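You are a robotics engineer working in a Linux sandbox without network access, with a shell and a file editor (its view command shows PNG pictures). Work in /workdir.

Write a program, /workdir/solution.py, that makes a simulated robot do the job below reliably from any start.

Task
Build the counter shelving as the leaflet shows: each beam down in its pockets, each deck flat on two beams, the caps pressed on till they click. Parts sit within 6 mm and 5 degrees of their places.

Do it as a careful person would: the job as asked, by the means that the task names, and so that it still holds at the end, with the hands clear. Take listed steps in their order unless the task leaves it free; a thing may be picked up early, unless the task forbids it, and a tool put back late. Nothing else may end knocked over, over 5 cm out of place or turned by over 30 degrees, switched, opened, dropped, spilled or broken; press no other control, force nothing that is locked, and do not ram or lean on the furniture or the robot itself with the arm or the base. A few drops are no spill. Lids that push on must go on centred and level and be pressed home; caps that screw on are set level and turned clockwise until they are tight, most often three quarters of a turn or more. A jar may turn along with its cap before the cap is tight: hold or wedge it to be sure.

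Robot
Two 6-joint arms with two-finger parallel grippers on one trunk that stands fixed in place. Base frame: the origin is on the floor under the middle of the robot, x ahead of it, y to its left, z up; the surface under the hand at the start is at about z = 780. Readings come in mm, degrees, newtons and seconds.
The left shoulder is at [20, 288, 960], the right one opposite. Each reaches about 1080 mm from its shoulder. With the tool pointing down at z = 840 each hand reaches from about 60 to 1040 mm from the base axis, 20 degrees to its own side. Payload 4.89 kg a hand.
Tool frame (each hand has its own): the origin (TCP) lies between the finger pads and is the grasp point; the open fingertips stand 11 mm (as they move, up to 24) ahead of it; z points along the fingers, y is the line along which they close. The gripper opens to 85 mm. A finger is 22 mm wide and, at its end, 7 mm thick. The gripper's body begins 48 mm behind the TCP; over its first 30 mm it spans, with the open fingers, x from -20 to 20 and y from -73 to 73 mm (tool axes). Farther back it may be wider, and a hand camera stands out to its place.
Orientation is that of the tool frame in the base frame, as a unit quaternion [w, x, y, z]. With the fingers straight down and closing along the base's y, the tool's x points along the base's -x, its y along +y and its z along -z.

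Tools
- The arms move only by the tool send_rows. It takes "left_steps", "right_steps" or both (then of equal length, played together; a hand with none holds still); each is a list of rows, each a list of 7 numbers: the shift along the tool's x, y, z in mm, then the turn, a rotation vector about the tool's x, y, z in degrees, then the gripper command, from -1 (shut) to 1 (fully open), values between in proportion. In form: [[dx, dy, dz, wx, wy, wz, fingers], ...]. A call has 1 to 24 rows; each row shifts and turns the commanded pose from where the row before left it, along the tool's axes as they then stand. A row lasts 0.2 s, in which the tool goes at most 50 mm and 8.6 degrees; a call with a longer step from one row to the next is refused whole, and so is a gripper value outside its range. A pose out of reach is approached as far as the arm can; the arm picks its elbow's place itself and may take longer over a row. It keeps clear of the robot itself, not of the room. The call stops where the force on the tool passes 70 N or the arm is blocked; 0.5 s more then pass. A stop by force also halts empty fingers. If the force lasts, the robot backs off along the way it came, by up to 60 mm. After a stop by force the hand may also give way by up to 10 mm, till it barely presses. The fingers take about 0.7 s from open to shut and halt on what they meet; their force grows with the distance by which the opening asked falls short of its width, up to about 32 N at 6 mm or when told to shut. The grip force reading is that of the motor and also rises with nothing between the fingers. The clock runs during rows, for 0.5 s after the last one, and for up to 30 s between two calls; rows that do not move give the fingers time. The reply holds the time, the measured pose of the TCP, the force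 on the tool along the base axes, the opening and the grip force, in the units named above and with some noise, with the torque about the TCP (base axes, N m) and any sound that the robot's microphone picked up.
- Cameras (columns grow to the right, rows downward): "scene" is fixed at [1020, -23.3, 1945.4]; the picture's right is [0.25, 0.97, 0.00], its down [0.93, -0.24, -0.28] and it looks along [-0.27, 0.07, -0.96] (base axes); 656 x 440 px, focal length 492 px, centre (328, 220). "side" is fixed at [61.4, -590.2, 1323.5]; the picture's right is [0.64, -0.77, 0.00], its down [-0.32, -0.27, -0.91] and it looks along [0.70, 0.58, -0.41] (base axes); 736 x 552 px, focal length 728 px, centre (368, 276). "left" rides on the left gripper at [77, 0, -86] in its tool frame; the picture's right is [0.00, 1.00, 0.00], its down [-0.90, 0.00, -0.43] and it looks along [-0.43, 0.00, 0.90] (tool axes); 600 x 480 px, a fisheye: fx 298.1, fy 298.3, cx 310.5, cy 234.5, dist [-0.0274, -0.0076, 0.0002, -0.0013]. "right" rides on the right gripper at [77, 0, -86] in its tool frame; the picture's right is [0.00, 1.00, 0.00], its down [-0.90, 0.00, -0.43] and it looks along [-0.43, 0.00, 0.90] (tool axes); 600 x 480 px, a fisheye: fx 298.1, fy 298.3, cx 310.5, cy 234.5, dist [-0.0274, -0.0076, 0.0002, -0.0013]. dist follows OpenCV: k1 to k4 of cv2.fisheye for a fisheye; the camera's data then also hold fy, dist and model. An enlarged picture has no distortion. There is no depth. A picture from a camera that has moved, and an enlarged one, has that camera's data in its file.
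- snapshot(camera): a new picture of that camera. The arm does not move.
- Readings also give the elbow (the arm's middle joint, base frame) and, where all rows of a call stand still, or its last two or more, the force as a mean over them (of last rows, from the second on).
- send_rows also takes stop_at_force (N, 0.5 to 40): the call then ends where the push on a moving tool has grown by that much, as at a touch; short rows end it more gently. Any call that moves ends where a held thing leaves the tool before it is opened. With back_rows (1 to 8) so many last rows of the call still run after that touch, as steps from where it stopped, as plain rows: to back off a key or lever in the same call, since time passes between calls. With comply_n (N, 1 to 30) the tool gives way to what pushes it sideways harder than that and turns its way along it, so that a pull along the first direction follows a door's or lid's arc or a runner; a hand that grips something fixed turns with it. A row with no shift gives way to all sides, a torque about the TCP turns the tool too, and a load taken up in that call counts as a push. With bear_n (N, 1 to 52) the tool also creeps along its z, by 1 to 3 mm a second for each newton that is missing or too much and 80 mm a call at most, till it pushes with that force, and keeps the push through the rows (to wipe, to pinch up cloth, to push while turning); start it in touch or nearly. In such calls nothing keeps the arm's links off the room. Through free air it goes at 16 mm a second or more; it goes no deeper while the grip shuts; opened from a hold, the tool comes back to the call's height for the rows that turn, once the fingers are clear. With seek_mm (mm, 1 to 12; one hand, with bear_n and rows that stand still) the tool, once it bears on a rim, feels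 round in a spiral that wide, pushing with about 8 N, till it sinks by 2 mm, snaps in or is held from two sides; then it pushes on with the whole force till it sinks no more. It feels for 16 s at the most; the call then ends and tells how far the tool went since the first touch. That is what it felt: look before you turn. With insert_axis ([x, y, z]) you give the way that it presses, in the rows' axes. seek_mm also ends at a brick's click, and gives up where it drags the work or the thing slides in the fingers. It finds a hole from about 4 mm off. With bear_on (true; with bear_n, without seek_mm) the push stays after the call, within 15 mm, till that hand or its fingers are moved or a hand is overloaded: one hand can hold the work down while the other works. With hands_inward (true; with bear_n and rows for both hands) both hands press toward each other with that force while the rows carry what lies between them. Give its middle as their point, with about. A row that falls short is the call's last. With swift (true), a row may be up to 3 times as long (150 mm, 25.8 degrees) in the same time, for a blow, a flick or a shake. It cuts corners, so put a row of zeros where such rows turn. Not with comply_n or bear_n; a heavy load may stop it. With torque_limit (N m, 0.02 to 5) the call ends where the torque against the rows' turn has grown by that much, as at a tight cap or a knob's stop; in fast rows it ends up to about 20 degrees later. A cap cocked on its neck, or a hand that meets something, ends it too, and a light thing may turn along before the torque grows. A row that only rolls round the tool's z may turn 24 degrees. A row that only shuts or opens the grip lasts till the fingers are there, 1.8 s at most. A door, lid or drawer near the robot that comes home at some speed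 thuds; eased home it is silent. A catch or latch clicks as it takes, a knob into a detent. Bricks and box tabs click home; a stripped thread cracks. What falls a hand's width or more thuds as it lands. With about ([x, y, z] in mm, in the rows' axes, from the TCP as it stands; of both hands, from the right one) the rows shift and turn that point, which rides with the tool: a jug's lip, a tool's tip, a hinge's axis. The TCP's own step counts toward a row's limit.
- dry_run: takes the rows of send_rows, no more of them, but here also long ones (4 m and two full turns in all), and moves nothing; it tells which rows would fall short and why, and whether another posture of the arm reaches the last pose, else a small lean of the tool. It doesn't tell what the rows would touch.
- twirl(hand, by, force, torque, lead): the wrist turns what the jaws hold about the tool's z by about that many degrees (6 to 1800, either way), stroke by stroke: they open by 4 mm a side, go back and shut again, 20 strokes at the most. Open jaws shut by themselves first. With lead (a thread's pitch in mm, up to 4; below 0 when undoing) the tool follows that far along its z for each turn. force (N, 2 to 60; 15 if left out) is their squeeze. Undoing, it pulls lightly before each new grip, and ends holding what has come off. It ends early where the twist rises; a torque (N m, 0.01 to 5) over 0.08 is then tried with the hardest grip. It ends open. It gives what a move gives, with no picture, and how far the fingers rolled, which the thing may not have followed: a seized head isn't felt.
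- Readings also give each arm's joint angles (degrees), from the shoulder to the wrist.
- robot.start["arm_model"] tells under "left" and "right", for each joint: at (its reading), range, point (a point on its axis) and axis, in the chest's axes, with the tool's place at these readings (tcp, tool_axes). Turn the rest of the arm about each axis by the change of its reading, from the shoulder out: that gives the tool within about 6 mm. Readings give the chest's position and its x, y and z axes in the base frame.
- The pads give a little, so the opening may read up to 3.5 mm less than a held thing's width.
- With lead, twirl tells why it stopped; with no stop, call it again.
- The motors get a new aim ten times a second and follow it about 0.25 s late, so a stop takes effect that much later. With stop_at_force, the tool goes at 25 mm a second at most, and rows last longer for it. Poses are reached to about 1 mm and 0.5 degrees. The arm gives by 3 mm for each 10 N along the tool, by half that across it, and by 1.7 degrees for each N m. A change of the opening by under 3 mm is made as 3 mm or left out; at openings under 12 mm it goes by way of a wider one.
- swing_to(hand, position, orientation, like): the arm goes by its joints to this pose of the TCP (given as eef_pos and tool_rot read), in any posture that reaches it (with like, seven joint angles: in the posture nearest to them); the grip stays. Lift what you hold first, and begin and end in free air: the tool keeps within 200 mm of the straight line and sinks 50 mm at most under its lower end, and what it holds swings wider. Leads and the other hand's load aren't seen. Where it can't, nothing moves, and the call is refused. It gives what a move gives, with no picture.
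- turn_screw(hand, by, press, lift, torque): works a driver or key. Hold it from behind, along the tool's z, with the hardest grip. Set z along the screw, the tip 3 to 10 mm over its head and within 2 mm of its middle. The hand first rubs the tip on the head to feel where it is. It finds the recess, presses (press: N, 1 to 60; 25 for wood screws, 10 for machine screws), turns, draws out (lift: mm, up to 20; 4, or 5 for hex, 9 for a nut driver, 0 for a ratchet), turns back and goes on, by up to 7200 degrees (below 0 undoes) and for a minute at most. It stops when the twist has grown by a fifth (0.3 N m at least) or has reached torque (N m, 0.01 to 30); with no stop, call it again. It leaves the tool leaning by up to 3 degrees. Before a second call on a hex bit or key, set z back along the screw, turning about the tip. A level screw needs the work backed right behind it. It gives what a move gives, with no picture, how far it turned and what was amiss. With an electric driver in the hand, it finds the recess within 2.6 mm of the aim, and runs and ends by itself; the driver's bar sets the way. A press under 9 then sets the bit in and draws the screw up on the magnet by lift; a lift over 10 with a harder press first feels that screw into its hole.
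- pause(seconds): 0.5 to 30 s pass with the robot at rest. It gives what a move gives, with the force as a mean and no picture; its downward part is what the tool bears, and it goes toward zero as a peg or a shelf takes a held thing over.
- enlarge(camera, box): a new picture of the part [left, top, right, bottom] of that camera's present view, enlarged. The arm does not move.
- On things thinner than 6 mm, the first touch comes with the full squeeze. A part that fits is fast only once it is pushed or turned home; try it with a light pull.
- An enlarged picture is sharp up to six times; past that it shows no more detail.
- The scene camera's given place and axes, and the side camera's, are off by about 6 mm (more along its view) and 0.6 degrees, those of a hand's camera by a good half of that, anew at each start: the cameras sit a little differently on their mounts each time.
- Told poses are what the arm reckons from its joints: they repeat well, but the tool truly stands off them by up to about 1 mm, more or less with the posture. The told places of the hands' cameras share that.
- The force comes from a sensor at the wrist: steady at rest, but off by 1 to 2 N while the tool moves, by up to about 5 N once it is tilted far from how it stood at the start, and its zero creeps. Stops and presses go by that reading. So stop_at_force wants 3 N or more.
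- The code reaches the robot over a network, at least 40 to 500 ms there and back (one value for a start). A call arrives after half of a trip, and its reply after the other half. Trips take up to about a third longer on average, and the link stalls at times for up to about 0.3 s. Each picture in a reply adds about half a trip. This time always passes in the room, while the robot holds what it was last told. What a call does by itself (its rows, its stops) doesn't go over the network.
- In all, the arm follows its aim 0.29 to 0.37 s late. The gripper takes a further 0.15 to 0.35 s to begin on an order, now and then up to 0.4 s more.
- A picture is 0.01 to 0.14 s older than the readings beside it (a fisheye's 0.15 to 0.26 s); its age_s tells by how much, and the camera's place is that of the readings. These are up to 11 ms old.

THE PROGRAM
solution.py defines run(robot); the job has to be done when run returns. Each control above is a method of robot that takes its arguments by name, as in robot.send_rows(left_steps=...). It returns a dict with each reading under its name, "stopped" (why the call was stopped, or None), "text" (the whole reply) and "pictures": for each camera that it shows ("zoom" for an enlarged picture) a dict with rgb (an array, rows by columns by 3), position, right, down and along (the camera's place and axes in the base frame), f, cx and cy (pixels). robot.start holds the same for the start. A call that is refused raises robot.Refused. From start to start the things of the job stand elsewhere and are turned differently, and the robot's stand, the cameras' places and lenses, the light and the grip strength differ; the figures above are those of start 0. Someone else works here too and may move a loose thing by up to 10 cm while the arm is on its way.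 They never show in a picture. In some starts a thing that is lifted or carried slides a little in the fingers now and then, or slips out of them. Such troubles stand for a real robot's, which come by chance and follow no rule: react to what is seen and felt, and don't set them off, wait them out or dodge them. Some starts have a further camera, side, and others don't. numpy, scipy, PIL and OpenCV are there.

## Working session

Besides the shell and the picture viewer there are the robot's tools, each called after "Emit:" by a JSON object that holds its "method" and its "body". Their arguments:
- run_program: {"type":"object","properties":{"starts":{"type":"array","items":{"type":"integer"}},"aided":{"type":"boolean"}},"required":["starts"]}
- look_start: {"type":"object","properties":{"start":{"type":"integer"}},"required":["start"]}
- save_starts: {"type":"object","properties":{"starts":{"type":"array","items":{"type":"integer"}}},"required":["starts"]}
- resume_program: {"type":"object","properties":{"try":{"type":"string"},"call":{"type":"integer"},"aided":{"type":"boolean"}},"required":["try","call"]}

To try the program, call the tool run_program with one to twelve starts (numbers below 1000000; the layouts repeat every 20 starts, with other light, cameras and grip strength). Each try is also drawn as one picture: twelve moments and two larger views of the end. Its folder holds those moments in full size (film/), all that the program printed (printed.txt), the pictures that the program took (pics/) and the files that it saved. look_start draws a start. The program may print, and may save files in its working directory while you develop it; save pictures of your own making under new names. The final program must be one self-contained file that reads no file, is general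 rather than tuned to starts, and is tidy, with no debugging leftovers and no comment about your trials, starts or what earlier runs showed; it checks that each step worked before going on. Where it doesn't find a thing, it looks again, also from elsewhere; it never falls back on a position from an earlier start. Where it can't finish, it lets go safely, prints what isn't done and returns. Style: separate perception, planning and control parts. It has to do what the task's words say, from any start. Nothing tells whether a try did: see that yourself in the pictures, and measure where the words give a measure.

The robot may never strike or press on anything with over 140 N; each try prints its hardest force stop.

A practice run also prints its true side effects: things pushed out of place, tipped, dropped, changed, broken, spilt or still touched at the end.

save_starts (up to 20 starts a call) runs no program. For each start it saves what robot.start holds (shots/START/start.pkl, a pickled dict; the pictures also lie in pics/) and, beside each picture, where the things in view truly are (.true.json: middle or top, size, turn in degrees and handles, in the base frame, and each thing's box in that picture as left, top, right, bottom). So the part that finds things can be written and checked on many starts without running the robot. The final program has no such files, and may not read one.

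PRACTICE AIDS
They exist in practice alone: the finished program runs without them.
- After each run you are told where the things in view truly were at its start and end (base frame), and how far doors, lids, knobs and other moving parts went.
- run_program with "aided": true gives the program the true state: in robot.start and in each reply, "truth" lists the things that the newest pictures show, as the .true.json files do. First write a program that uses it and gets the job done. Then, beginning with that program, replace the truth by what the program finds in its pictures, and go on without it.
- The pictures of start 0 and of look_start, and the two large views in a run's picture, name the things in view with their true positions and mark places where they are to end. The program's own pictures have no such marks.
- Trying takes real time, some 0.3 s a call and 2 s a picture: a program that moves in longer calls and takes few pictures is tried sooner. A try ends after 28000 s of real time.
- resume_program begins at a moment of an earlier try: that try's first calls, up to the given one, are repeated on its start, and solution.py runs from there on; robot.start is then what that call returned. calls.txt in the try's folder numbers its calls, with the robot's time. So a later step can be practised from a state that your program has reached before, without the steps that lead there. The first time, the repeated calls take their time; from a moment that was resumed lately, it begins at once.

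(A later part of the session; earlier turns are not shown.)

```bash
cd /workdir && cat src/a_geometry.py src/b_kinematics.py src/c_shapes.py
```

```text
import functools
import itertools
import math

import cv2
import numpy as np
from scipy import ndimage, optimize, sparse, spatial
from scipy.spatial.transform import Rotation

X, Y, Z = np.eye(3)


def unit(v):
    v = np.asarray(v, float)
    return v / max(np.linalg.norm(v), 1e-12)


def rot(axis, degrees):
    return rot_vec(unit(axis) * degrees)


def rot_vec(degrees):
    return cv2.Rodrigues(np.radians(np.asarray(degrees, float)))[0]


def turn_of(matrix):
    """Rotation vector of a matrix, in degrees."""
    return np.degrees(Rotation.from_matrix(matrix).as_rotvec())


def angle_between(a, b):
    return math.degrees(math.acos(np.clip(np.dot(unit(a), unit(b)), -1, 1)))


def pose(position=(0, 0, 0), rotation=None):
    T = np.eye(4)
    T[:3, 3] = position
    if rotation is not None:
        T[:3, :3] = rotation
    return T


def inv(T):
    return pose(-T[:3, :3].T @ T[:3, 3], T[:3, :3].T)


def apply(T, points):
    return np.asarray(points, float) @ T[:3, :3].T + T[:3, 3]


def shifted(T, shift):
    return pose(T[:3, 3] + shift, T[:3, :3])


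def axes_zy(z, y):
    """Rotation whose z is given and whose y lies nearest to the given one."""
    z = unit(z)
    x = unit(np.cross(y, z))
    return np.column_stack([x, np.cross(z, x), z])


def blend(A, B, t):
    turn = turn_of(A[:3, :3].T @ B[:3, :3])
    return pose(A[:3, 3] + t * (B[:3, 3] - A[:3, 3]), A[:3, :3] @ rot_vec(t * turn))


def gap(A, B):
    """Distance in mm and angle in degrees between two poses."""
    cosine = (np.trace(A[:3, :3].T @ B[:3, :3]) - 1) / 2
    return float(np.linalg.norm(A[:3, 3] - B[:3, 3])), math.degrees(math.acos(np.clip(cosine, -1, 1)))


def wrap(degrees):
    return (degrees + 180.0) % 360.0 - 180.0


# ---------------------------------------------------------------- arm kinematics

class Kinematics:
    """Closed-form model of one arm. The left arm is the right one's mirror image."""

    UPPER, FORE, OFFSET, WRIST, HAND = 425.0, 392.0, 134.0, 100.0, 242.0
    LOW = np.array([-168.0, -93.0, 6.0, -63.0, -167.0, -172.0])
    HIGH = np.array([168.0, 110.0, 161.0, 270.0, 167.0, 172.0])

    def __init__(self, side, start):
        self.flip = np.array([1.0, 1.0 if side == "right" else -1.0, 1.0])
        self.base = (np.array(start["arm_model"][side]["point"][0]) + start["chest position"]) * self.flip

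    def chain(self, q):
        """Tool pose, and the joint points with the directions n (pitch axes) and k (wrist link)."""
        a, b, c, d, e, f = np.radians(q)
        u, n = np.array([math.cos(a), math.sin(a), 0.0]), np.array([-math.sin(a), math.cos(a), 0.0])
        t = b + c - d + math.pi / 2
        elbow = self.base + self.UPPER * (math.sin(b) * u + math.cos(b) * Z)
        wrist = elbow + self.FORE * (math.sin(b + c) * u + math.cos(b + c) * Z)
        k = math.sin(t) * u + math.cos(t) * Z
        across = math.cos(t) * u - math.sin(t) * Z
        flange = wrist + self.OFFSET * n + self.WRIST * k
        z = math.cos(e) * n + math.sin(e) * across
        side = math.cos(e) * across - math.sin(e) * n
        x, y = -math.cos(f) * k - math.sin(f) * side, math.sin(f) * k - math.cos(f) * side
        m = self.flip
        T = pose((flange + self.HAND * z) * m, np.column_stack([x * m, y * m * m[1], z * m]))
        return T, [v * m for v in (self.base, elbow, wrist, flange, n, k)]

    def forward(self, q):
        return self.chain(q)[0]

    def inverse(self, T):
        """The joint angles (up to two wrist postures) that reach a tool pose."""
        m = self.flip
        p, x, z = T[:3, 3] * m, T[:3, 0] * m, T[:3, 2] * m
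        dx, dy, dz = p - self.HAND * z - self.base
        if dx * dx + dy * dy < (self.OFFSET + 20) ** 2:
            return []
        r = math.sqrt(dx * dx + dy * dy - self.OFFSET ** 2)
        a = math.atan2(dy, dx) - math.atan2(self.OFFSET, r)
        u, n = np.array([math.cos(a), math.sin(a), 0.0]), np.array([-math.sin(a), math.cos(a), 0.0])
        found = []
        for sign in (1.0, -1.0):
            e = sign * math.acos(np.clip(z @ n, -1, 1))
            t = math.atan2(-z[2] * sign, (z @ u) * sign)
            ru, rz = r - self.WRIST * math.sin(t), dz - self.WRIST * math.cos(t)
            cosine = (ru * ru + rz * rz - self.UPPER ** 2 - self.FORE ** 2) / (2 * self.UPPER * self.FORE)
            if abs(cosine) > 1:
                continue
            c = math.acos(cosine)
            b = math.atan2(ru, rz) - math.atan2(self.FORE * math.sin(c), self.UPPER + self.FORE * cosine)
            k = math.sin(t) * u + math.cos(t) * Z
            side = math.cos(e) * (math.cos(t) * u - math.sin(t) * Z) - math.sin(e) * n
            q = np.degrees([a, b, c, b + c + math.pi / 2 - t, e, math.atan2(-x @ side, -x @ k)])
            q[3] = (q[3] + 76.5) % 360 - 76.5
            if np.all(q >= self.LOW) and np.all(q <= self.HIGH):
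                found.append(q)
        return found

    def nearest(self, T, q):
        """The solution that the arm slides into from the posture q, or None."""
        return next((s for s in self.inverse(T) if s[4] * q[4] > 0), None)


# ---------------------------------------------------------------- shapes (mm)

CORNER_SIGNS = np.array(list(itertools.product((-1, 1), repeat=3)), float)
FACE_CORNERS = [(0, 1, 3, 2), (4, 6, 7, 5), (0, 4, 5, 1), (2, 3, 7, 6), (0, 2, 6, 4), (1, 5, 7, 3)]

# What sets a surface off from its surroundings, as weights on log red, green and blue.
ANY = np.zeros(3)
LIGHT = np.ones(3) / 3
DARK = -LIGHT
TEAL = np.array([-1.0, 0.5, 0.5])
ORANGE = np.array([1.0, -0.5, -0.5]) * 0.6


def block(x, y, z):
    return np.array(list(itertools.product(sorted(x), sorted(y), sorted(z))), float)


def box(half_x, half_y, z):
    return block((-half_x, half_x), (-half_y, half_y), z)


def tapered(half_low, half_high, z):
    corners = box(1, 1, z)
    corners[0::2, :2] *= half_low
    corners[1::2, :2] *= half_high
    return corners


def planes_of(corners):
    """Outward planes (normal, offset) of a six-sided piece."""
    faces = corners[FACE_CORNERS]
    normals = np.cross(faces[:, 2] - faces[:, 0], faces[:, 3] - faces[:, 1])
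    normals /= np.linalg.norm(normals, axis=1, keepdims=True)
    middles = faces.mean(1)
    normals *= np.sign(((middles - corners.mean(0)) * normals).sum(1))[:, None]
    return np.column_stack([normals, (normals * middles).sum(1)])


def fill(corners, radius):
    """Spheres (x, y, z, r) that stand in for a box."""
    low, high = corners.min(0), corners.max(0)
    radius = min(radius, (high - low).min() / 2)
    rows = [np.linspace(a + radius, b - radius, 1 + math.ceil((b - a - 2 * radius) / max(1.2 * radius, 4.5) - 0.01))
            for a, b in zip(low, high)]
    return np.array([[*p, radius] for p in itertools.product(*rows)])


class Shape:
    """A rigid thing: solid pieces, and points on the edges that show in pictures.

    An edge point has a place, a tangent, the normals of its two faces, the way out of the
    surface and the surface's contrast. Outline points show only where one face is turned away."""

    def __init__(self, kind, solids, spacing=6.0, symmetries=None):
        self.kind, self.solids, self.spacing = kind, np.array(solids), spacing
        self.planes = np.array([planes_of(c) for c in solids])
        self.symmetries = [pose(rotation=R) for R in symmetries or (np.eye(3), rot(Z, 180))]
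        self.edges = np.zeros((0, 20))
        self.spheres = np.zeros((0, 4))

    def line(self, a, b, face, other, out, contrast, outline, detail=0.0):
        a, b = np.asarray(a, float), np.asarray(b, float)
        count = max(1, round(np.linalg.norm(b - a) / self.spacing))
        rows = [[*(a + (b - a) * (i + 0.5) / count), *unit(b - a), *face, *other, *unit(out), *contrast, outline, detail]
                for i in range(count)]
        self.edges = np.vstack([self.edges, rows])

    def outline(self, corners, contrast, shortest=3.5, without=()):
        normals = planes_of(corners)[:, :3]
        for i, j in itertools.combinations(range(6), 2):
            ends = corners[sorted(set(FACE_CORNERS[i]) & set(FACE_CORNERS[j]))]
            if len(ends) == 2 and np.linalg.norm(ends[1] - ends[0]) >= shortest and not {i, j} & set(without):
                self.line(*ends, normals[i], normals[j], normals[i] + normals[j], contrast, True)

    def patch(self, points, normal, contrast, detail=0.0, closed=True, hole=False):
        """The border of a flat patch; detail is its least size, for views too coarse to show it."""
        points = np.asarray(points, float)
        for a, b in list(zip(points, np.roll(points, -1, 0)))[:None if closed else -1]:
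            out = np.cross(b - a, normal)
            out *= np.sign(out @ (a - points.mean(0))) * (-1 if hole else 1)
            self.line(a, b, normal, normal, out, contrast, False, detail)


POST_LENGTH, POCKET_FLOOR, POCKET_HEIGHT, LEVEL_PITCH = 250.0, 62.0, 18.0, 75.0
SOCKET_X, SOCKET_Y, SOCKET_DEPTH, PLATE_THICKNESS, MAT_THICKNESS = 40.0, 110.0, 36.0, 6.0, 8.0
BEAM_HEIGHT, DECK_CLEAT, CAP_HEIGHT = 22.0, 7.0, 18.0


def post_shape():
    """Origin in the middle, z toward the top end, x toward the pockets."""
    pockets = [block((10 * s, 22 * s), (-6, 6), (-67 + LEVEL_PITCH * k, -45 + LEVEL_PITCH * k))
               for k in range(3) for s in (-1, 1)]
    shape = Shape("post", [box(10, 7, (-125, 125))] + pockets, 7.0)
    shape.outline(box(10, 7, (-122.5, 122.5)), DARK, without=(4, 5))
    shape.outline(tapered((9, 6), (10, 7), (-125, -122.5)), DARK)
    shape.outline(tapered((10, 7), (9, 6), (122.5, 125)), DARK)
    for pocket in pockets:
        shape.outline(pocket, ANY)
    for side, k in itertools.product((-1, 1), range(10)):
        z, y = -73.0 + 19 * k, 7.0 * side
        head = [(3.5 * math.sin(a), y, z - 3.5 * math.cos(a)) for a in np.radians([45, 135, 225, 315])]
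        shape.patch(np.array(head) * [1.29, 1, 1.29] - [0, 0, 0.29 * z], side * Y, LIGHT, 5.0, closed=False)
        shape.line((-1.5, y, z - 7.6), (1.5, y, z - 7.6), side * Y, side * Y, -Z, LIGHT, False, 3.0)
    shape.spheres = np.vstack([fill(shape.solids[0], 7)] + [fill(p, 6) for p in pockets])
    return shape


def beam_shape():
    """Origin in the middle, x along the beam, z up. The end tabs are flush with the underside."""
    tabs = [block((85.5 * s, 98.5 * s), (-1.5, 1.5), (-11, 8)) for s in (-1, 1)]
    shape = Shape("beam", [box(85.5, 4, (-11, 11))] + tabs, 5.0)
    shape.outline(box(85.4, 3.85, (-10.85, 10.85)), TEAL, without=(0, 1))
    for s, tab in zip((-1, 1), tabs):
        shape.outline(block((86 * s, 98.4 * s), (-1.4, 1.4), (-10.5, 8)), TEAL, 2.0, without=((1 - s) // 2,))
    shape.spheres = np.vstack([fill(shape.solids[0], 4)] + [fill(t, 1.5) for t in tabs])
    return shape


def deck_shape():
    """Origin in the middle of the plate's underside, x along the deck, z up."""
    plate, handle, cleats = box(84, 44, (0, 4)), box(2.5, 38, (4, 30)), box(70, 35, (-DECK_CLEAT, 0))
    shape = Shape("deck", [plate, handle, cleats], 7.0)
    shape.patch(plate[[1, 3, 7, 5]], Z, ANY)
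    shape.outline(box(2.4, 32, (4, 30)), LIGHT, without=(2, 3))
    shape.outline(box(2.4, 38, (4, 24)), LIGHT, without=(4, 5))
    shape.spheres = np.vstack([fill(box(84, 44, (-2, 6)), 4), fill(handle, 2.5)])
    return shape


def cap_shape():
    """Origin in the middle, x along the long side, z toward the closed top."""
    shape = Shape("cap", [box(13, 10, (-9, 9))], 3.5)
    shape.outline(box(12.9, 9.9, (-9, 8.8)), ORANGE)
    shape.spheres = fill(shape.solids[0], 5)
    return shape


def base_shape():
    """Origin in the middle of the plate's top, y along the shelving."""
    plate = box(67, 138, (-PLATE_THICKNESS, 0))
    sockets = [box(10.8, 13.8, (0, SOCKET_DEPTH)) + (SOCKET_X * i, SOCKET_Y * j, 0)
               for i in (-1, 1) for j in (-1, 1)]
    shape = Shape("base", [plate] + sockets, 5.0)
    for socket in sockets:
        middle = socket[1::2].mean(0)
        shape.patch(socket[[1, 3, 7, 5]], Z, ANY)
        shape.patch(box(9.3, 12.3, (0, 0))[[1, 3, 7, 5]] + middle, Z, LIGHT, 2.0, hole=True)
        shape.outline(socket, ANY, without=(5,))
    shape.spacing = 16.0
    shape.outline(plate, ANY, without=(4,))
    return shape


POST, BEAM, DECK, CAP, BASE = post_shape(), beam_shape(), deck_shape(), cap_shape(), base_shape()

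MAX_OPENING = 85.0
CAMERA_MOUNT = pose((77, 0, -86), np.column_stack([Y, (-0.9027, 0, -0.4303), (-0.4303, 0, 0.9027)]))


def fingertip(opening):
    """How far the fingertips stand ahead of the TCP."""
    return 24.8 - 57.0 + math.sqrt(57.0 ** 2 - (opening / 2 - 5.2) ** 2) + 0.7 * opening / MAX_OPENING


def hand_blocks(opening):
    """The gripper's pieces, each with the radius of the spheres that fill it."""
    half, tip = opening / 2, fingertip(opening)
    elbow, elbow_z = 61 + 12 * math.sin(opening / MAX_OPENING * math.pi / 2), -61 - 0.3 * opening
    pieces = [(box(20, 42, (-100, -47)), 14), (block((-55, -30), (-17, 17), (-119, -81)), 12),
              (block((64, 97), (-15, 15), (-115, -82)), 14), (block((37, 68), (-6, 6), (-124, -102)), 6)]
    for s in (-1, 1):
        middle = (half + 29 + elbow) / 2
        pieces += [(block((-11, 11), (s * half, s * (half + 6.6)), (tip - 37.5, tip)), 3.3),
                   (block((-7.5, 7.5), (s * (half + 5), s * (half + 12.5)), (tip - 40, tip - 6)), 3.8),
                   (block((-19, 19), (s * (half + 1), s * (half + 30)), (tip - 54, tip - 38)), 8),
                   (block((-15, 15), (s * (middle - 18), s * (middle + 4)), (elbow_z + 6, tip - 50)), 9),
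                   (block((-15, 15), (s * 40, s * elbow), (elbow_z - 12, elbow_z + 12)), 10)]
    return pieces


@functools.lru_cache(None)
def hand_spheres(opening):
    body = [[0, 0, z, 39.0] for z in np.linspace(-125, -262, 8)] + [[0, 0, -108, 30.0]]
    return np.vstack([fill(c, r) for c, r in hand_blocks(opening)] + [body])


@functools.lru_cache(None)
def hand_shape(opening):
    """The gripper as something that hides things in pictures."""
    links = [block((-20, 20), (s * 6, s * (opening / 2 + 10)), (-50, fingertip(opening) - 38)) for s in (-1, 1)]
    return Shape("hand", [c for c, _ in hand_blocks(opening)] + links + [box(39, 39, (-300, -100))])


def finger_shape(opening):
    """The light flanks of the open pads, which the hand's camera always sees."""
    shape = Shape("fingers", [box(1, 1, (-60, -58))], 3.0)
    back = fingertip(opening) - 37.5
    for s in (-1, 1):
        inner, outer = s * (opening / 2 + 1.4), s * (opening / 2 + 6.5)
        shape.line((11, inner, back + 2), (11, inner, back + 31), X, X, -s * Y, LIGHT, False)
        shape.line((11, outer, back + 2), (11, outer, back + 22), X, X, s * Y, LIGHT, False)
        for _ in range(3):
            shape.line((11, inner + s, back), (11, outer - s, back), X, X, -Z, ANY, False)
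    return shape


class Thing:
    """A shape at a pose in the base frame."""

    def __init__(self, shape, T, score=1.0):
        self.shape, self.T, self.score = shape, T, score

    @property
    def at(self):
        return self.T[:3, 3]

    def planes(self):
        normals = self.shape.planes[..., :3] @ self.T[:3, :3].T
        return np.concatenate([normals, self.shape.planes[..., 3:] + (normals @ self.at)[..., None]], -1)

    def corners(self):
        return apply(self.T, self.shape.solids.reshape(-1, 3))

    def spheres(self):
        return moved(self.T, self.shape.spheres)


def moved(T, spheres):
    return np.column_stack([apply(T, spheres[:, :3]), spheres[:, 3]])


class Solids:
    """Things merged for distance and line-of-sight questions."""

    def __init__(self, things):
        self.planes = np.concatenate([t.planes() for t in things]) if things else np.zeros((0, 6, 4))

    @staticmethod
    def distances(planes, points):
        d = (points @ planes[..., :3].reshape(-1, 3).T - planes[..., 3].ravel()).reshape(len(points), -1, 6)
        outside = np.maximum(d, 0)
        return np.sqrt(np.einsum("ijk,ijk->ij", outside, outside)) + np.minimum(d.max(2), 0)

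    def near(self, points, reach):
        middle = (points.min(0) + points.max(0)) / 2
        reach += np.linalg.norm(points - middle, axis=1).max()
        return self.planes[self.distances(self.planes, middle[None])[0] < reach] if len(self.planes) else self.planes

    def clearance(self, spheres, enough=30.0):
        """Least distance between the spheres and the solids, counted up to enough."""
        planes = self.near(spheres[:, :3], spheres[:, 3].max() + enough)
        if not len(planes):
            return enough
        return min(enough, float((self.distances(planes, spheres[:, :3]).min(1) - spheres[:, 3]).min()))

    def hide(self, eye, points, skin=0.4):
        """Whether a solid, shrunk by skin, lies between the eye and each point."""
        if not len(self.planes) or not len(points):
            return np.zeros(len(points), bool)
        normals = self.planes[..., :3].reshape(-1, 3)
        start = normals @ eye - self.planes[..., 3].ravel() + skin
        rate = (points - eye) @ normals.T
        rate[np.abs(rate) < 1e-9] = 1e-9
        t = -start / rate
        enter = np.where(rate < 0, t, 0).reshape(len(points), -1, 6).max(2)
        leave = np.where(rate > 0, t, 1).reshape(len(points), -1, 6).min(2)
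        return (np.maximum(enter, 0) < np.minimum(leave, 1)).any(1)
```

```bash
cd /workdir && cat src/d_camera.py src/g_paths.py src/k_arm.py tmp/e4.py tmp/build.sh
```

```text
# ---------------------------------------------------------------- perception: pictures

class Camera:
    """A camera's lens, and the correction to its told place."""

    def __init__(self, picture):
        self.f = np.array([picture["f"], picture.get("fy", picture["f"])])
        self.centre = np.array([picture["cx"], picture["cy"]])
        self.dist = picture["dist"] if picture.get("model") == "fisheye" else None
        self.size = np.array(picture["rgb"].shape[1::-1])
        self.correction = np.eye(4)

    def pixels(self, points):
        """Where points in the camera's frame fall in its plain picture."""
        if self.dist is None:
            return self.centre + self.f * points[:, :2] / np.maximum(points[:, 2:], 1e-3)
        off = np.maximum(np.linalg.norm(points[:, :2], axis=1), 1e-9)
        angle = np.minimum(np.arctan2(off, points[:, 2]), 1.2)
        bent = angle * (1 + sum(k * angle ** (2 * i + 2) for i, k in enumerate(self.dist)))
        return self.centre + self.f * points[:, :2] * (bent / off)[:, None]

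    def crop(self, points, least=100):
        """The box to enlarge so as to show these points."""
        uv = self.pixels(points)
        low, high = np.clip(uv.min(0) - 6, 0, self.size), np.clip(uv.max(0) + 6, 0, self.size)
        half = np.maximum(high - low, least) / 2
        middle = np.clip((low + high) / 2, half, self.size - half)
        return [int(v) for v in (*(middle - half), *(middle + half))]


def camera_pose(picture):
    axes = np.column_stack([picture["right"], picture["down"], picture["along"]])
    return pose(picture["position"], Rotation.from_matrix(axes).as_matrix())


class View:
    """An enlarged (pinhole) picture, with the parts of the robot that stood in its way."""

    def __init__(self, picture, camera, blockers=(), opening=None):
        self.rgb, self.camera, self.blockers, self.opening = picture["rgb"], camera, list(blockers), opening
        self.f, self.centre = picture["f"], np.array([picture["cx"], picture["cy"]]) - 0.5
        self.told = camera_pose(picture)
        self.size = np.array(self.rgb.shape[1::-1])
        self.layers = {}

    @property
    def T(self):
        return self.told @ self.camera.correction

    @property
    def eye(self):
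        return self.T[:3, 3]

    @property
    def tool(self):
        return self.told @ inv(CAMERA_MOUNT)

    def tones(self, blur):
        """Blurred log colours, in which a contrast reads the same in light and in shade."""
        if blur not in self.layers:
            self.layers[blur] = np.log(cv2.GaussianBlur(self.rgb.astype(np.float32), (0, 0), blur) + 10)
        return self.layers[blur]

    def project(self, points):
        """Pixels and depths of points in the base frame."""
        local = apply(inv(self.T), points)
        depth = np.maximum(local[..., 2], 1e-3)
        return self.centre + self.f * local[..., :2] / depth[..., None], depth

    def contains(self, uv, border=3):
        return np.all((uv >= border) & (uv < self.size - border), axis=-1)

    def local_rays(self, uv):
        rays = np.column_stack([(np.asarray(uv) - self.centre) / self.f, np.ones(len(uv))])
        return rays / np.linalg.norm(rays, axis=1, keepdims=True)

    def rays(self, uv):
        return self.local_rays(uv) @ self.T[:3, :3].T

    def on_level(self, uv, z):
        rays = self.rays(uv)
        return self.eye + rays * ((z - self.eye[2]) / np.minimum(rays[:, 2:], -1e-3))

    def covered(self, things):
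        """Mask of the pixels that show these things."""
        mask = np.zeros(self.rgb.shape[:2], np.uint8)
        for thing in things:
            for solid in thing.shape.solids:
                corners = apply(thing.T, solid)
                corners = (corners[:, None] + np.linspace(0, 0.5, 4)[:, None, None, None]
                           * (corners[None] - corners[:, None])).reshape(-1, 3)
                uv, depth = self.project(corners)
                if (depth > 12).sum() > 3:
                    hull = cv2.convexHull(np.clip(uv[depth > 12], -5000, 5000).round().astype(np.int32))
                    cv2.fillConvexPoly(mask, hull, 1)
        return mask


def sample(image, uv):
    """Image values at sub-pixel places, in an array of any shape."""
    flat = np.asarray(uv, np.float32).reshape(-1, 2)
    padded = np.vstack([flat, np.zeros((-len(flat) % 512, 2), np.float32)]).reshape(-1, 512, 2)
    values = cv2.remap(image, padded, None, cv2.INTER_LINEAR, borderMode=cv2.BORDER_REPLICATE)
    return values.reshape(-1, *image.shape[2:])[:len(flat)].reshape(*uv.shape[:-1], *image.shape[2:])


# ---------------------------------------------------------------- planning: free space and paths

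def strung(a, b, radius, count):
    return np.column_stack([np.linspace(a, b, count), np.full(count, radius)])


def link_spheres(joints):
    """Spheres round the upper arm and forearm, and round the wrist."""
    base, elbow, wrist, flange, n, k = joints
    limbs = [strung(base + 138 * n, elbow + 138 * n, 58, 8), strung(elbow, elbow + 138 * n, 60, 3),
             strung(elbow + 7 * n, wrist + 7 * n, 44, 9)]
    hub = flange - 100 * k
    return np.vstack(limbs), np.vstack([strung(wrist - 14 * n, hub, 43, 5), strung(hub - 12 * k, flange + 8 * k, 42, 4)])


class Space:
    """The room that one arm has among things and the other arm, with a load in its hand or without."""

    def __init__(self, kinematics, things, other_arm, opening, load=None):
        self.kinematics, self.solids, self.other_arm = kinematics, Solids(things), other_arm
        self.hand = hand_spheres(int(round(opening)))
        self.load = None if load is None else load.spheres()
        self.rng = np.random.default_rng(0)

    def hand_room(self, T, enough=30.0):
        return self.solids.clearance(moved(T, self.hand), enough)

    def load_room(self, T, enough=30.0):
        return enough if self.load is None else self.solids.clearance(moved(T, self.load), enough)

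    def arm_room(self, q, enough=30.0):
        """Clearance of the links from things, and of the whole arm from the robot."""
        T, joints = self.kinematics.chain(q)
        limbs, wrist = link_spheres(joints)
        room = min(self.solids.clearance(limbs[8:], enough + 5), self.solids.clearance(wrist, enough + 5)) - 5
        front = moved(T, self.hand[::3] if self.load is None else np.vstack([self.hand[::3], self.load[::3]]))
        room = min(room, sphere_gap(front, limbs) - 5)
        return min(room, sphere_gap(np.vstack([front, limbs, wrist]), self.other_arm) - 8)

    def room(self, q, enough=30.0):
        T = self.kinematics.forward(q)
        return min(self.hand_room(T, enough), self.load_room(T, enough), self.arm_room(q, enough))

    def posture(self, T):
        """Joint angles for a tool pose, with the wrist on the side that all paths keep to."""
        return next((q for q in self.kinematics.inverse(T) if q[4] > 14), None)

    def line(self, A, B, step=8.0):
        """Postures along a straight move of the tool, or None if the arm can't follow it."""
        distance, angle = gap(A, B)
        postures = []
        for t in np.linspace(0, 1, 2 + int(max(distance, 4 * angle) / step)):
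            q = self.posture(blend(A, B, t))
            if q is None or postures and np.abs(q - postures[-1]).max() > 25:
                return None
            postures.append(q)
        return postures

    def free(self, a, b, need):
        """Whether the joints can go straight from a to b; steps as far as the clearance allows."""
        length = max(sweep(a, b), 1e-6)
        done = 0.0
        while done < length:
            room = self.room(a + (b - a) * done / length, 60.0)
            if room < need:
                return False
            done += max(room - need / 2, 5.0) * 1.3
        return True

    def path(self, start, goal, need=12.0):
        """Postures that lead from start to goal, or None."""
        need = max(min(need, self.room(start) - 1, self.room(goal) - 1), -1.0)
        if self.free(start, goal, need):
            return [start, goal]
        for height in (60, 130, 220):
            points = [start, self.raised(start, height), self.raised(goal, height), goal]
            if all(self.free(a, b, need) for a, b in zip(points, points[1:])):
                return self.shortened(points, need)
        points = self.explore(start, goal, need)
        return points and self.shortened(points, need)

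    def raised(self, q, height):
        T = self.kinematics.forward(q)
        inward = unit((self.kinematics.base * self.kinematics.flip - T[:3, 3]) * (1, 1, 0))
        options = (self.posture(shifted(T, height * Z + back * inward)) for back in (0, 40, 100, 180))
        return next((p for p in options if p is not None and p[2] > 20), q)

    def explore(self, start, goal, need, rounds=700):
        """Grows a tree from each end until they meet."""
        trees = [([start], [-1]), ([goal], [-1])]
        low = np.maximum(np.minimum(start, goal) - (30, 35, 35, 50, 45, 60), self.kinematics.LOW)
        high = np.minimum(np.maximum(start, goal) + (30, 15, 45, 50, 45, 60), self.kinematics.HIGH)
        low[4] = max(low[4], 16)

        def grow(tree, target, reach):
            nodes, parents = tree
            nearest = int(np.argmin(sweep(np.array(nodes), target)))
            q = nodes[nearest] + (target - nodes[nearest]) * min(1, reach / max(sweep(nodes[nearest], target), 1e-6))
            if self.room(q) < need or not self.free(nodes[nearest], q, need):
                return False
            nodes.append(q)
            parents.append(nearest)
            return True

        def branch(tree):
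            chain, i = [], len(tree[0]) - 1
            while i >= 0:
                chain.append(tree[0][i])
                i = tree[1][i]
            return chain

        for turn in range(rounds):
            one, other = trees[turn % 2], trees[1 - turn % 2]
            if grow(one, self.rng.uniform(low, high), self.rng.choice((40, 150))) and grow(other, one[0][-1], 1e6):
                return branch(trees[0])[::-1] + branch(trees[1])[1:]
        return None

    def shortened(self, points, need):
        for _ in range(2):
            points = [p for a, b in zip(points, points[1:]) for p in (a, (a + b) / 2)] + points[-1:]
            kept, i = [points[0]], 0
            while i < len(points) - 1:
                i = next(j for j in range(len(points) - 1, i, -1) if j == i + 1 or self.free(points[i], points[j], need))
                kept.append(points[i])
            points = kept[::-1]
        return points


def sweep(a, b):
    """About how far (mm) the hand and its load move between two postures."""
    d = np.radians(b - a)
    pitch = d[..., 1] + d[..., 2] - d[..., 3]
    return np.sqrt((850 * d[..., 0]) ** 2 + (430 * d[..., 1]) ** 2 + (400 * (d[..., 1] + d[..., 2])) ** 2
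                   + (330 * pitch) ** 2 + (300 * d[..., 4]) ** 2 + (160 * d[..., 5]) ** 2)


def sphere_gap(a, b):
    return float((spatial.distance.cdist(a[:, :3], b[:, :3]) - a[:, 3:] - b[:, 3]).min())


# ---------------------------------------------------------------- control: arms and cameras

class Trouble(Exception):
    """A step didn't go as planned."""


class Arm:
    """Turns tool poses into rows, and keeps track of the commanded pose and of what the hand holds."""

    def __init__(self, rig, side):
        self.rig, self.side = rig, side
        self.kinematics = Kinematics(side, rig.robot.start)
        self.aim, self.opening, self.load = self.T, MAX_OPENING, None

    def reading(self, name):
        return np.array(self.rig.reply[f"{self.side}_{name}"], float)

    @property
    def T(self):
        w, x, y, z = self.reading("tool_rot")
        return pose(self.reading("eef_pos"), Rotation.from_quat([x, y, z, w]).as_matrix())

    @property
    def q(self):
        return self.reading("joint angles")[[0, 1, 3, 4, 5, 6]]

    @property
    def force(self):
        return self.reading("ft_force")

    @property
    def width(self):
        return float(self.reading("grip_width"))

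    @property
    def other(self):
        return self.rig.arms["left" if self.side == "right" else "right"]

    def held(self):
        return Thing(self.load.shape, self.T @ self.load.T)

    def spheres(self):
        parts = [*link_spheres(self.kinematics.chain(self.q)[1]), moved(self.T, hand_spheres(round(self.width)))]
        return np.vstack(parts + ([self.held().spheres()[::2]] if self.load else []))

    def send(self, poses, **options):
        """Goes through the poses, a row each. Returns why it was stopped, or None."""
        fingers = 2 * self.opening / MAX_OPENING - 1
        for first in range(0, len(poses), 24):
            chunk = [self.aim, *poses[first:first + 24]]
            steps = [inv(a) @ b for a, b in zip(chunk, chunk[1:])]
            rows = [[*np.round(s[:3, 3], 3).tolist(), *np.round(turn_of(s[:3, :3]), 4).tolist(), fingers] for s in steps]
            stopped = self.rig.call("send_rows", **{self.side + "_steps": rows}, **options)["stopped"]
            self.aim = self.T if stopped else chunk[-1]
            if stopped:
                return stopped
        return None

    def follow(self, points, speed=45.0, settle=1):
        """Moves through postures, easing in and out. speed is in mm per row."""
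        fine = [self.kinematics.forward(a + (b - a) * t) for a, b in zip(points, points[1:])
                for t in np.linspace(0, 1, 2 + int(sweep(a, b) / 4))[1:]]
        steps = [gap(a, b) for a, b in zip([self.aim] + fine, fine)]
        rows = np.cumsum([max(d / speed, a / min(7.4, speed / 3)) for d, a in steps])
        marks = np.r_[0.5, np.linspace(0.5, rows[-1] - 0.4, 1 + math.ceil(max(rows[-1] - 0.9, 0)))[1:]]
        poses = [fine[min(i, len(fine) - 1)] for i in np.searchsorted(rows, marks)] + [fine[-1]] * (1 + settle)
        stopped = self.send(poses)
        if stopped:
            raise Trouble(f"the {self.side} arm was stopped: {stopped}")
        if gap(self.T, self.aim)[0] > 3:
            self.aim = self.T

    def straight(self, T, speed=20.0, settle=0, **options):
        """Moves the tool along a line. Returns why it was stopped, or None."""
        distance, angle = gap(self.aim, T)
        count = max(1, math.ceil(max(distance / speed, angle / min(7.0, speed / 2))))
        return self.send([blend(self.aim, T, (i + 1) / count) for i in range(count)] + [T] * settle, **options)

    def rest(self, rows=3):
        self.send([self.aim] * rows)

    def set_opening(self, opening):
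        self.opening = float(np.clip(opening, 0, MAX_OPENING))
        self.send([self.aim])


class Rig:
    """The robot's arms and cameras, and its latest readings."""

    def __init__(self, robot):
        self.robot, self.reply = robot, robot.start
        self.arms = {side: Arm(self, side) for side in ("right", "left")}
        self.cameras = {name: Camera(p) for name, p in robot.start["pictures"].items()}

    def call(self, control, **arguments):
        try:
            self.reply = getattr(self.robot, control)(**arguments)
        except self.robot.Refused as refusal:
            raise Trouble(f"{control} was refused: {refusal}") from refusal
        return self.reply

    def picture(self, name, crop):
        zoom = self.robot.enlarge(camera=name, box=crop)["pictures"]["zoom"]
        hands = [Thing(hand_shape(round(arm.width)), arm.T) for arm in self.arms.values()]
        return View(zoom, self.cameras[name], hands, self.arms[name].width if name in self.arms else None)

    def picture_of(self, arm, points, least=100):
        camera = self.cameras[arm.side]
        return self.picture(arm.side, camera.crop(apply(inv(arm.T @ CAMERA_MOUNT @ camera.correction), points), least))

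import pickle
def aim_camera(eye,target,roll):
    z=unit(np.asarray(target,float)-eye)
    y=unit(np.cross(z,rot(Z,roll)@Y)); x=np.cross(y,z)
    return pose(eye,np.column_stack([x,y,z])@rot(X,-11))@inv(CAMERA_MOUNT)
SURVEY=[((590,150,1200),(740,100),0),((620,400,1200),(780,380),10),((690,660,1180),(830,450),55),((700,300,1210),(960,240),0),((770,520,1170),(960,170),65),((640,90,1200),(800,340),-45)]
def run(robot):
    rig=Rig(robot); out=[]
    room=[Thing(Shape('room',[block((560,1500),(-1200,1200),(0,1045)),block((-200,150),(-600,600),(0,830))]),np.eye(4))]
    for side,s in (('right',-1),('left',1)):
        arm=rig.arms[side]
        for a in (arm.other,):
            sp=Space(a.kinematics,room,arm.spheres(),85)
            a.follow(sp.path(a.q,sp.posture(pose((400,-s*450,1150),np.diag([-1.,1,-1])))))
        sp=Space(arm.kinematics,room,arm.other.spheres(),85)
        for eye,tg,roll in SURVEY:
            T=aim_camera(np.array([eye[0],50+s*eye[1],eye[2]]),(tg[0],50+s*tg[1],790),-s*roll)
            for back in (0,30,60,100):
                q=sp.posture(shifted(T,back*unit([-1,s*0.3,0])))
                if q is not None and q[2]>20: break
            p=q is not None and sp.path(arm.q,q)
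            if not p: print('no path',side,eye); continue
            arm.follow(p,settle=2)
            v=rig.picture(side,[130,5,490,355])
            out.append((side,v.opening,[b.T for b in v.blockers]))
            print(side[0],back,round(sp.room(q)),round(rig.reply['time_s']),end=' | ')
    pickle.dump(out,open('survey.pkl','wb'))
#!/bin/bash
# usage: build.sh extra.py ...   (concatenates src + extras into solution.py)
cd /workdir; cat src/*.py "$@" > solution.py; python3 -m py_compile solution.py
```

Emit:
{"method": "run_program", "body": {"starts": [0,7], "aided": true}}

```text
start 0: the program ran to its end; ended at 53 s after 26 calls; force stops 0; side effects: none; picture: runs/008_start0/film.png
truly, at the start (base frame, mm): shelving post middle [956.0, -131.0, 794.0], turned -108.0 degrees; shelving post middle [980.0, 3.0, 789.0], turned -117.0 degrees; shelving post middle [726.0, -234.0, 821.0], turned 72.0 degrees; shelving post middle [866.0, -162.0, 825.0], turned 68.0 degrees; shelving beam middle [781.0, -230.0, 799.0], turned -90.0 degrees; shelving beam middle [747.0, -230.0, 799.0], turned -90.0 degrees; shelving beam middle [854.0, -363.0, 791.0], turned 0.0 degrees; shelving beam middle [681.0, -230.0, 799.0], turned -90.0 degrees; shelving beam middle [648.0, -230.0, 799.0], turned -90.0 degrees; shelving beam middle [615.0, -230.0, 799.0], turned -90.0 degrees; shelving deck middle [649.0, 425.0, 806.0], turned -90.0 degrees; shelving deck middle [765.0, 425.0, 806.0], turned -90.0 degrees; shelving deck middle [953.0, 409.0, 803.0], turned -142.0 degrees; post cap middle [660.0, 281.0, 797.0], turned 12.0 degrees; post cap middle [700.0, 282.0, 797.0], turned -90.0 degrees; post cap middle [635.0, -82.0, 797.0], turned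 -90.0 degrees
truly, at the end (base frame, mm): shelving post middle [956.0, -131.0, 794.0], turned -108.0 degrees; shelving post middle [980.0, 3.0, 789.0], turned -117.0 degrees; shelving post middle [726.0, -234.0, 821.0], turned 72.0 degrees; shelving post middle [866.0, -162.0, 825.0], turned 68.0 degrees; shelving beam middle [781.0, -230.0, 799.0], turned -90.0 degrees; shelving beam middle [747.0, -230.0, 799.0], turned -90.0 degrees; shelving beam middle [854.0, -363.0, 791.0], turned 0.0 degrees; shelving beam middle [681.0, -230.0, 799.0], turned -90.0 degrees; shelving beam middle [648.0, -230.0, 799.0], turned -90.0 degrees; shelving beam middle [615.0, -230.0, 799.0], turned -90.0 degrees; shelving deck middle [649.0, 425.0, 806.0], turned -90.0 degrees; shelving deck middle [765.0, 425.0, 806.0], turned -90.0 degrees; shelving deck middle [953.0, 409.0, 803.0], turned -142.0 degrees; post cap middle [660.0, 281.0, 797.0], turned 12.0 degrees; post cap middle [700.0, 282.0, 797.0], turned -90.0 degrees; post cap middle [635.0, -82.0, 797.0], turned -90.0 degrees
r 0 30 6 | r 0 30 9 | r 0 30 13 | r 0 30 16 | r 0 30 20 | r 0 30 25 | l 0 30 33 | l 0 30 36 | l 0 30 39 | l 0 30 43 | l 0 30 47 | l 0 30 52 |

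start 7: the program ran to its end; ended at 48 s after 26 calls; force stops 0; side effects: none; picture: runs/008_start7/film.png
truly, at the start (base frame, mm): shelving post middle [1096.0, -337.0, 787.0], turned -160.0 degrees; shelving post middle [1074.0, -169.0, 787.0], turned 128.0 degrees; shelving post middle [1010.0, 46.0, 787.0], turned 153.0 degrees; shelving post middle [872.0, -181.0, 825.0], turned -146.0 degrees; shelving beam middle [776.0, -229.0, 801.0], turned -90.0 degrees; shelving beam middle [742.0, -230.0, 799.0], turned -90.0 degrees; shelving beam middle [710.0, -230.0, 801.0], turned -90.0 degrees; shelving beam middle [575.0, -193.0, 791.0], turned 90.0 degrees; shelving beam middle [648.0, -230.0, 799.0], turned -90.0 degrees; shelving beam middle [615.0, -230.0, 799.0], turned -90.0 degrees; shelving deck middle [648.0, 425.0, 806.0], turned -90.0 degrees; shelving deck middle [767.0, 425.0, 806.0], turned -90.0 degrees; shelving deck middle [888.0, 441.0, 806.0], turned 99.0 degrees; post cap middle [574.0, 276.0, 790.0], turned 125.0 degrees; post cap middle [688.0, 308.0, 797.0], turned -76.0 degrees; post cap middle [635.0, -82.0, 797.0], turned -90.0 degrees
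truly, at the end (base frame, mm): shelving post middle [1096.0, -337.0, 787.0], turned -160.0 degrees; shelving post middle [1074.0, -169.0, 787.0], turned 128.0 degrees; shelving post middle [1010.0, 46.0, 787.0], turned 153.0 degrees; shelving post middle [872.0, -181.0, 825.0], turned -146.0 degrees; shelving beam middle [776.0, -229.0, 801.0], turned -90.0 degrees; shelving beam middle [742.0, -230.0, 799.0], turned -90.0 degrees; shelving beam middle [710.0, -230.0, 801.0], turned -90.0 degrees; shelving beam middle [575.0, -193.0, 791.0], turned 90.0 degrees; shelving beam middle [648.0, -230.0, 799.0], turned -90.0 degrees; shelving beam middle [615.0, -230.0, 799.0], turned -90.0 degrees; shelving deck middle [648.0, 425.0, 806.0], turned -90.0 degrees; shelving deck middle [767.0, 425.0, 806.0], turned -90.0 degrees; shelving deck middle [888.0, 441.0, 806.0], turned 99.0 degrees; post cap middle [574.0, 276.0, 790.0], turned 125.0 degrees; post cap middle [688.0, 308.0, 797.0], turned -76.0 degrees; post cap middle [635.0, -82.0, 797.0], turned -90.0 degrees
r 0 30 6 | r 0 30 8 | r 0 30 12 | r 0 30 15 | r 0 30 18 | r 0 30 23 | l 0 30 30 | l 0 30 33 | l 0 30 36 | l 0 30 39 | l 0 30 42 | l 0 30 47 |
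```

```bash
cd /workdir && ls runs/008_start0 runs/008_start0/pics && cat tmp/mont.py && python3 tmp/mont.py tmp/m1.png 4 0.8 runs/008_start0/pics/*zoom.png && python3 tmp/mont.py tmp/m2.png 4 0.8 runs/008_start7/pics/*zoom.png
```

```text
runs/008_start0:
calls.txt
film
film.png
pics
printed.txt
solution.py
survey.pkl

runs/008_start0/pics:
000_left.json
000_left.png
000_right.json
000_right.png
000_scene.json
000_scene.png
000_side.json
000_side.png
004_zoom.json
004_zoom.png
006_zoom.json
006_zoom.png
009_zoom.json
009_zoom.png
011_zoom.json
011_zoom.png
014_zoom.json
014_zoom.png
017_zoom.json
017_zoom.png
021_zoom.json
021_zoom.png
023_zoom.json
023_zoom.png
026_zoom.json
026_zoom.png
028_zoom.json
028_zoom.png
031_zoom.json
031_zoom.png
034_zoom.json
034_zoom.png
import sys,cv2,numpy as np,os
def mont(files,out,cols=2,scale=1.0,labels=None):
    ims=[]
    for i,f in enumerate(files):
        im=cv2.imread(f) if isinstance(f,str) and os.path.exists(f) else (f if not isinstance(f,str) else np.zeros((100,100,3),np.uint8))
        if scale!=1: im=cv2.resize(im,None,fx=scale,fy=scale,interpolation=cv2.INTER_AREA if scale<1 else cv2.INTER_CUBIC)
        im=im.copy()
        cv2.putText(im,str(labels[i]) if labels else str(f)[-30:],(5,18),cv2.FONT_HERSHEY_SIMPLEX,0.55,(0,255,255),2)
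        ims.append(im)
    h=max(i.shape[0] for i in ims);w=max(i.shape[1] for i in ims)
    rows=(len(ims)+cols-1)//cols
    M=np.zeros((rows*h,cols*w,3),np.uint8)
    for k,im in enumerate(ims):
        M[k//cols*h:k//cols*h+im.shape[0],k%cols*w:k%cols*w+im.shape[1]]=im
    cv2.imwrite(out,M)
if __name__=='__main__':
    mont(sys.argv[4:],sys.argv[1],int(sys.argv[2]),float(sys.argv[3]))
```

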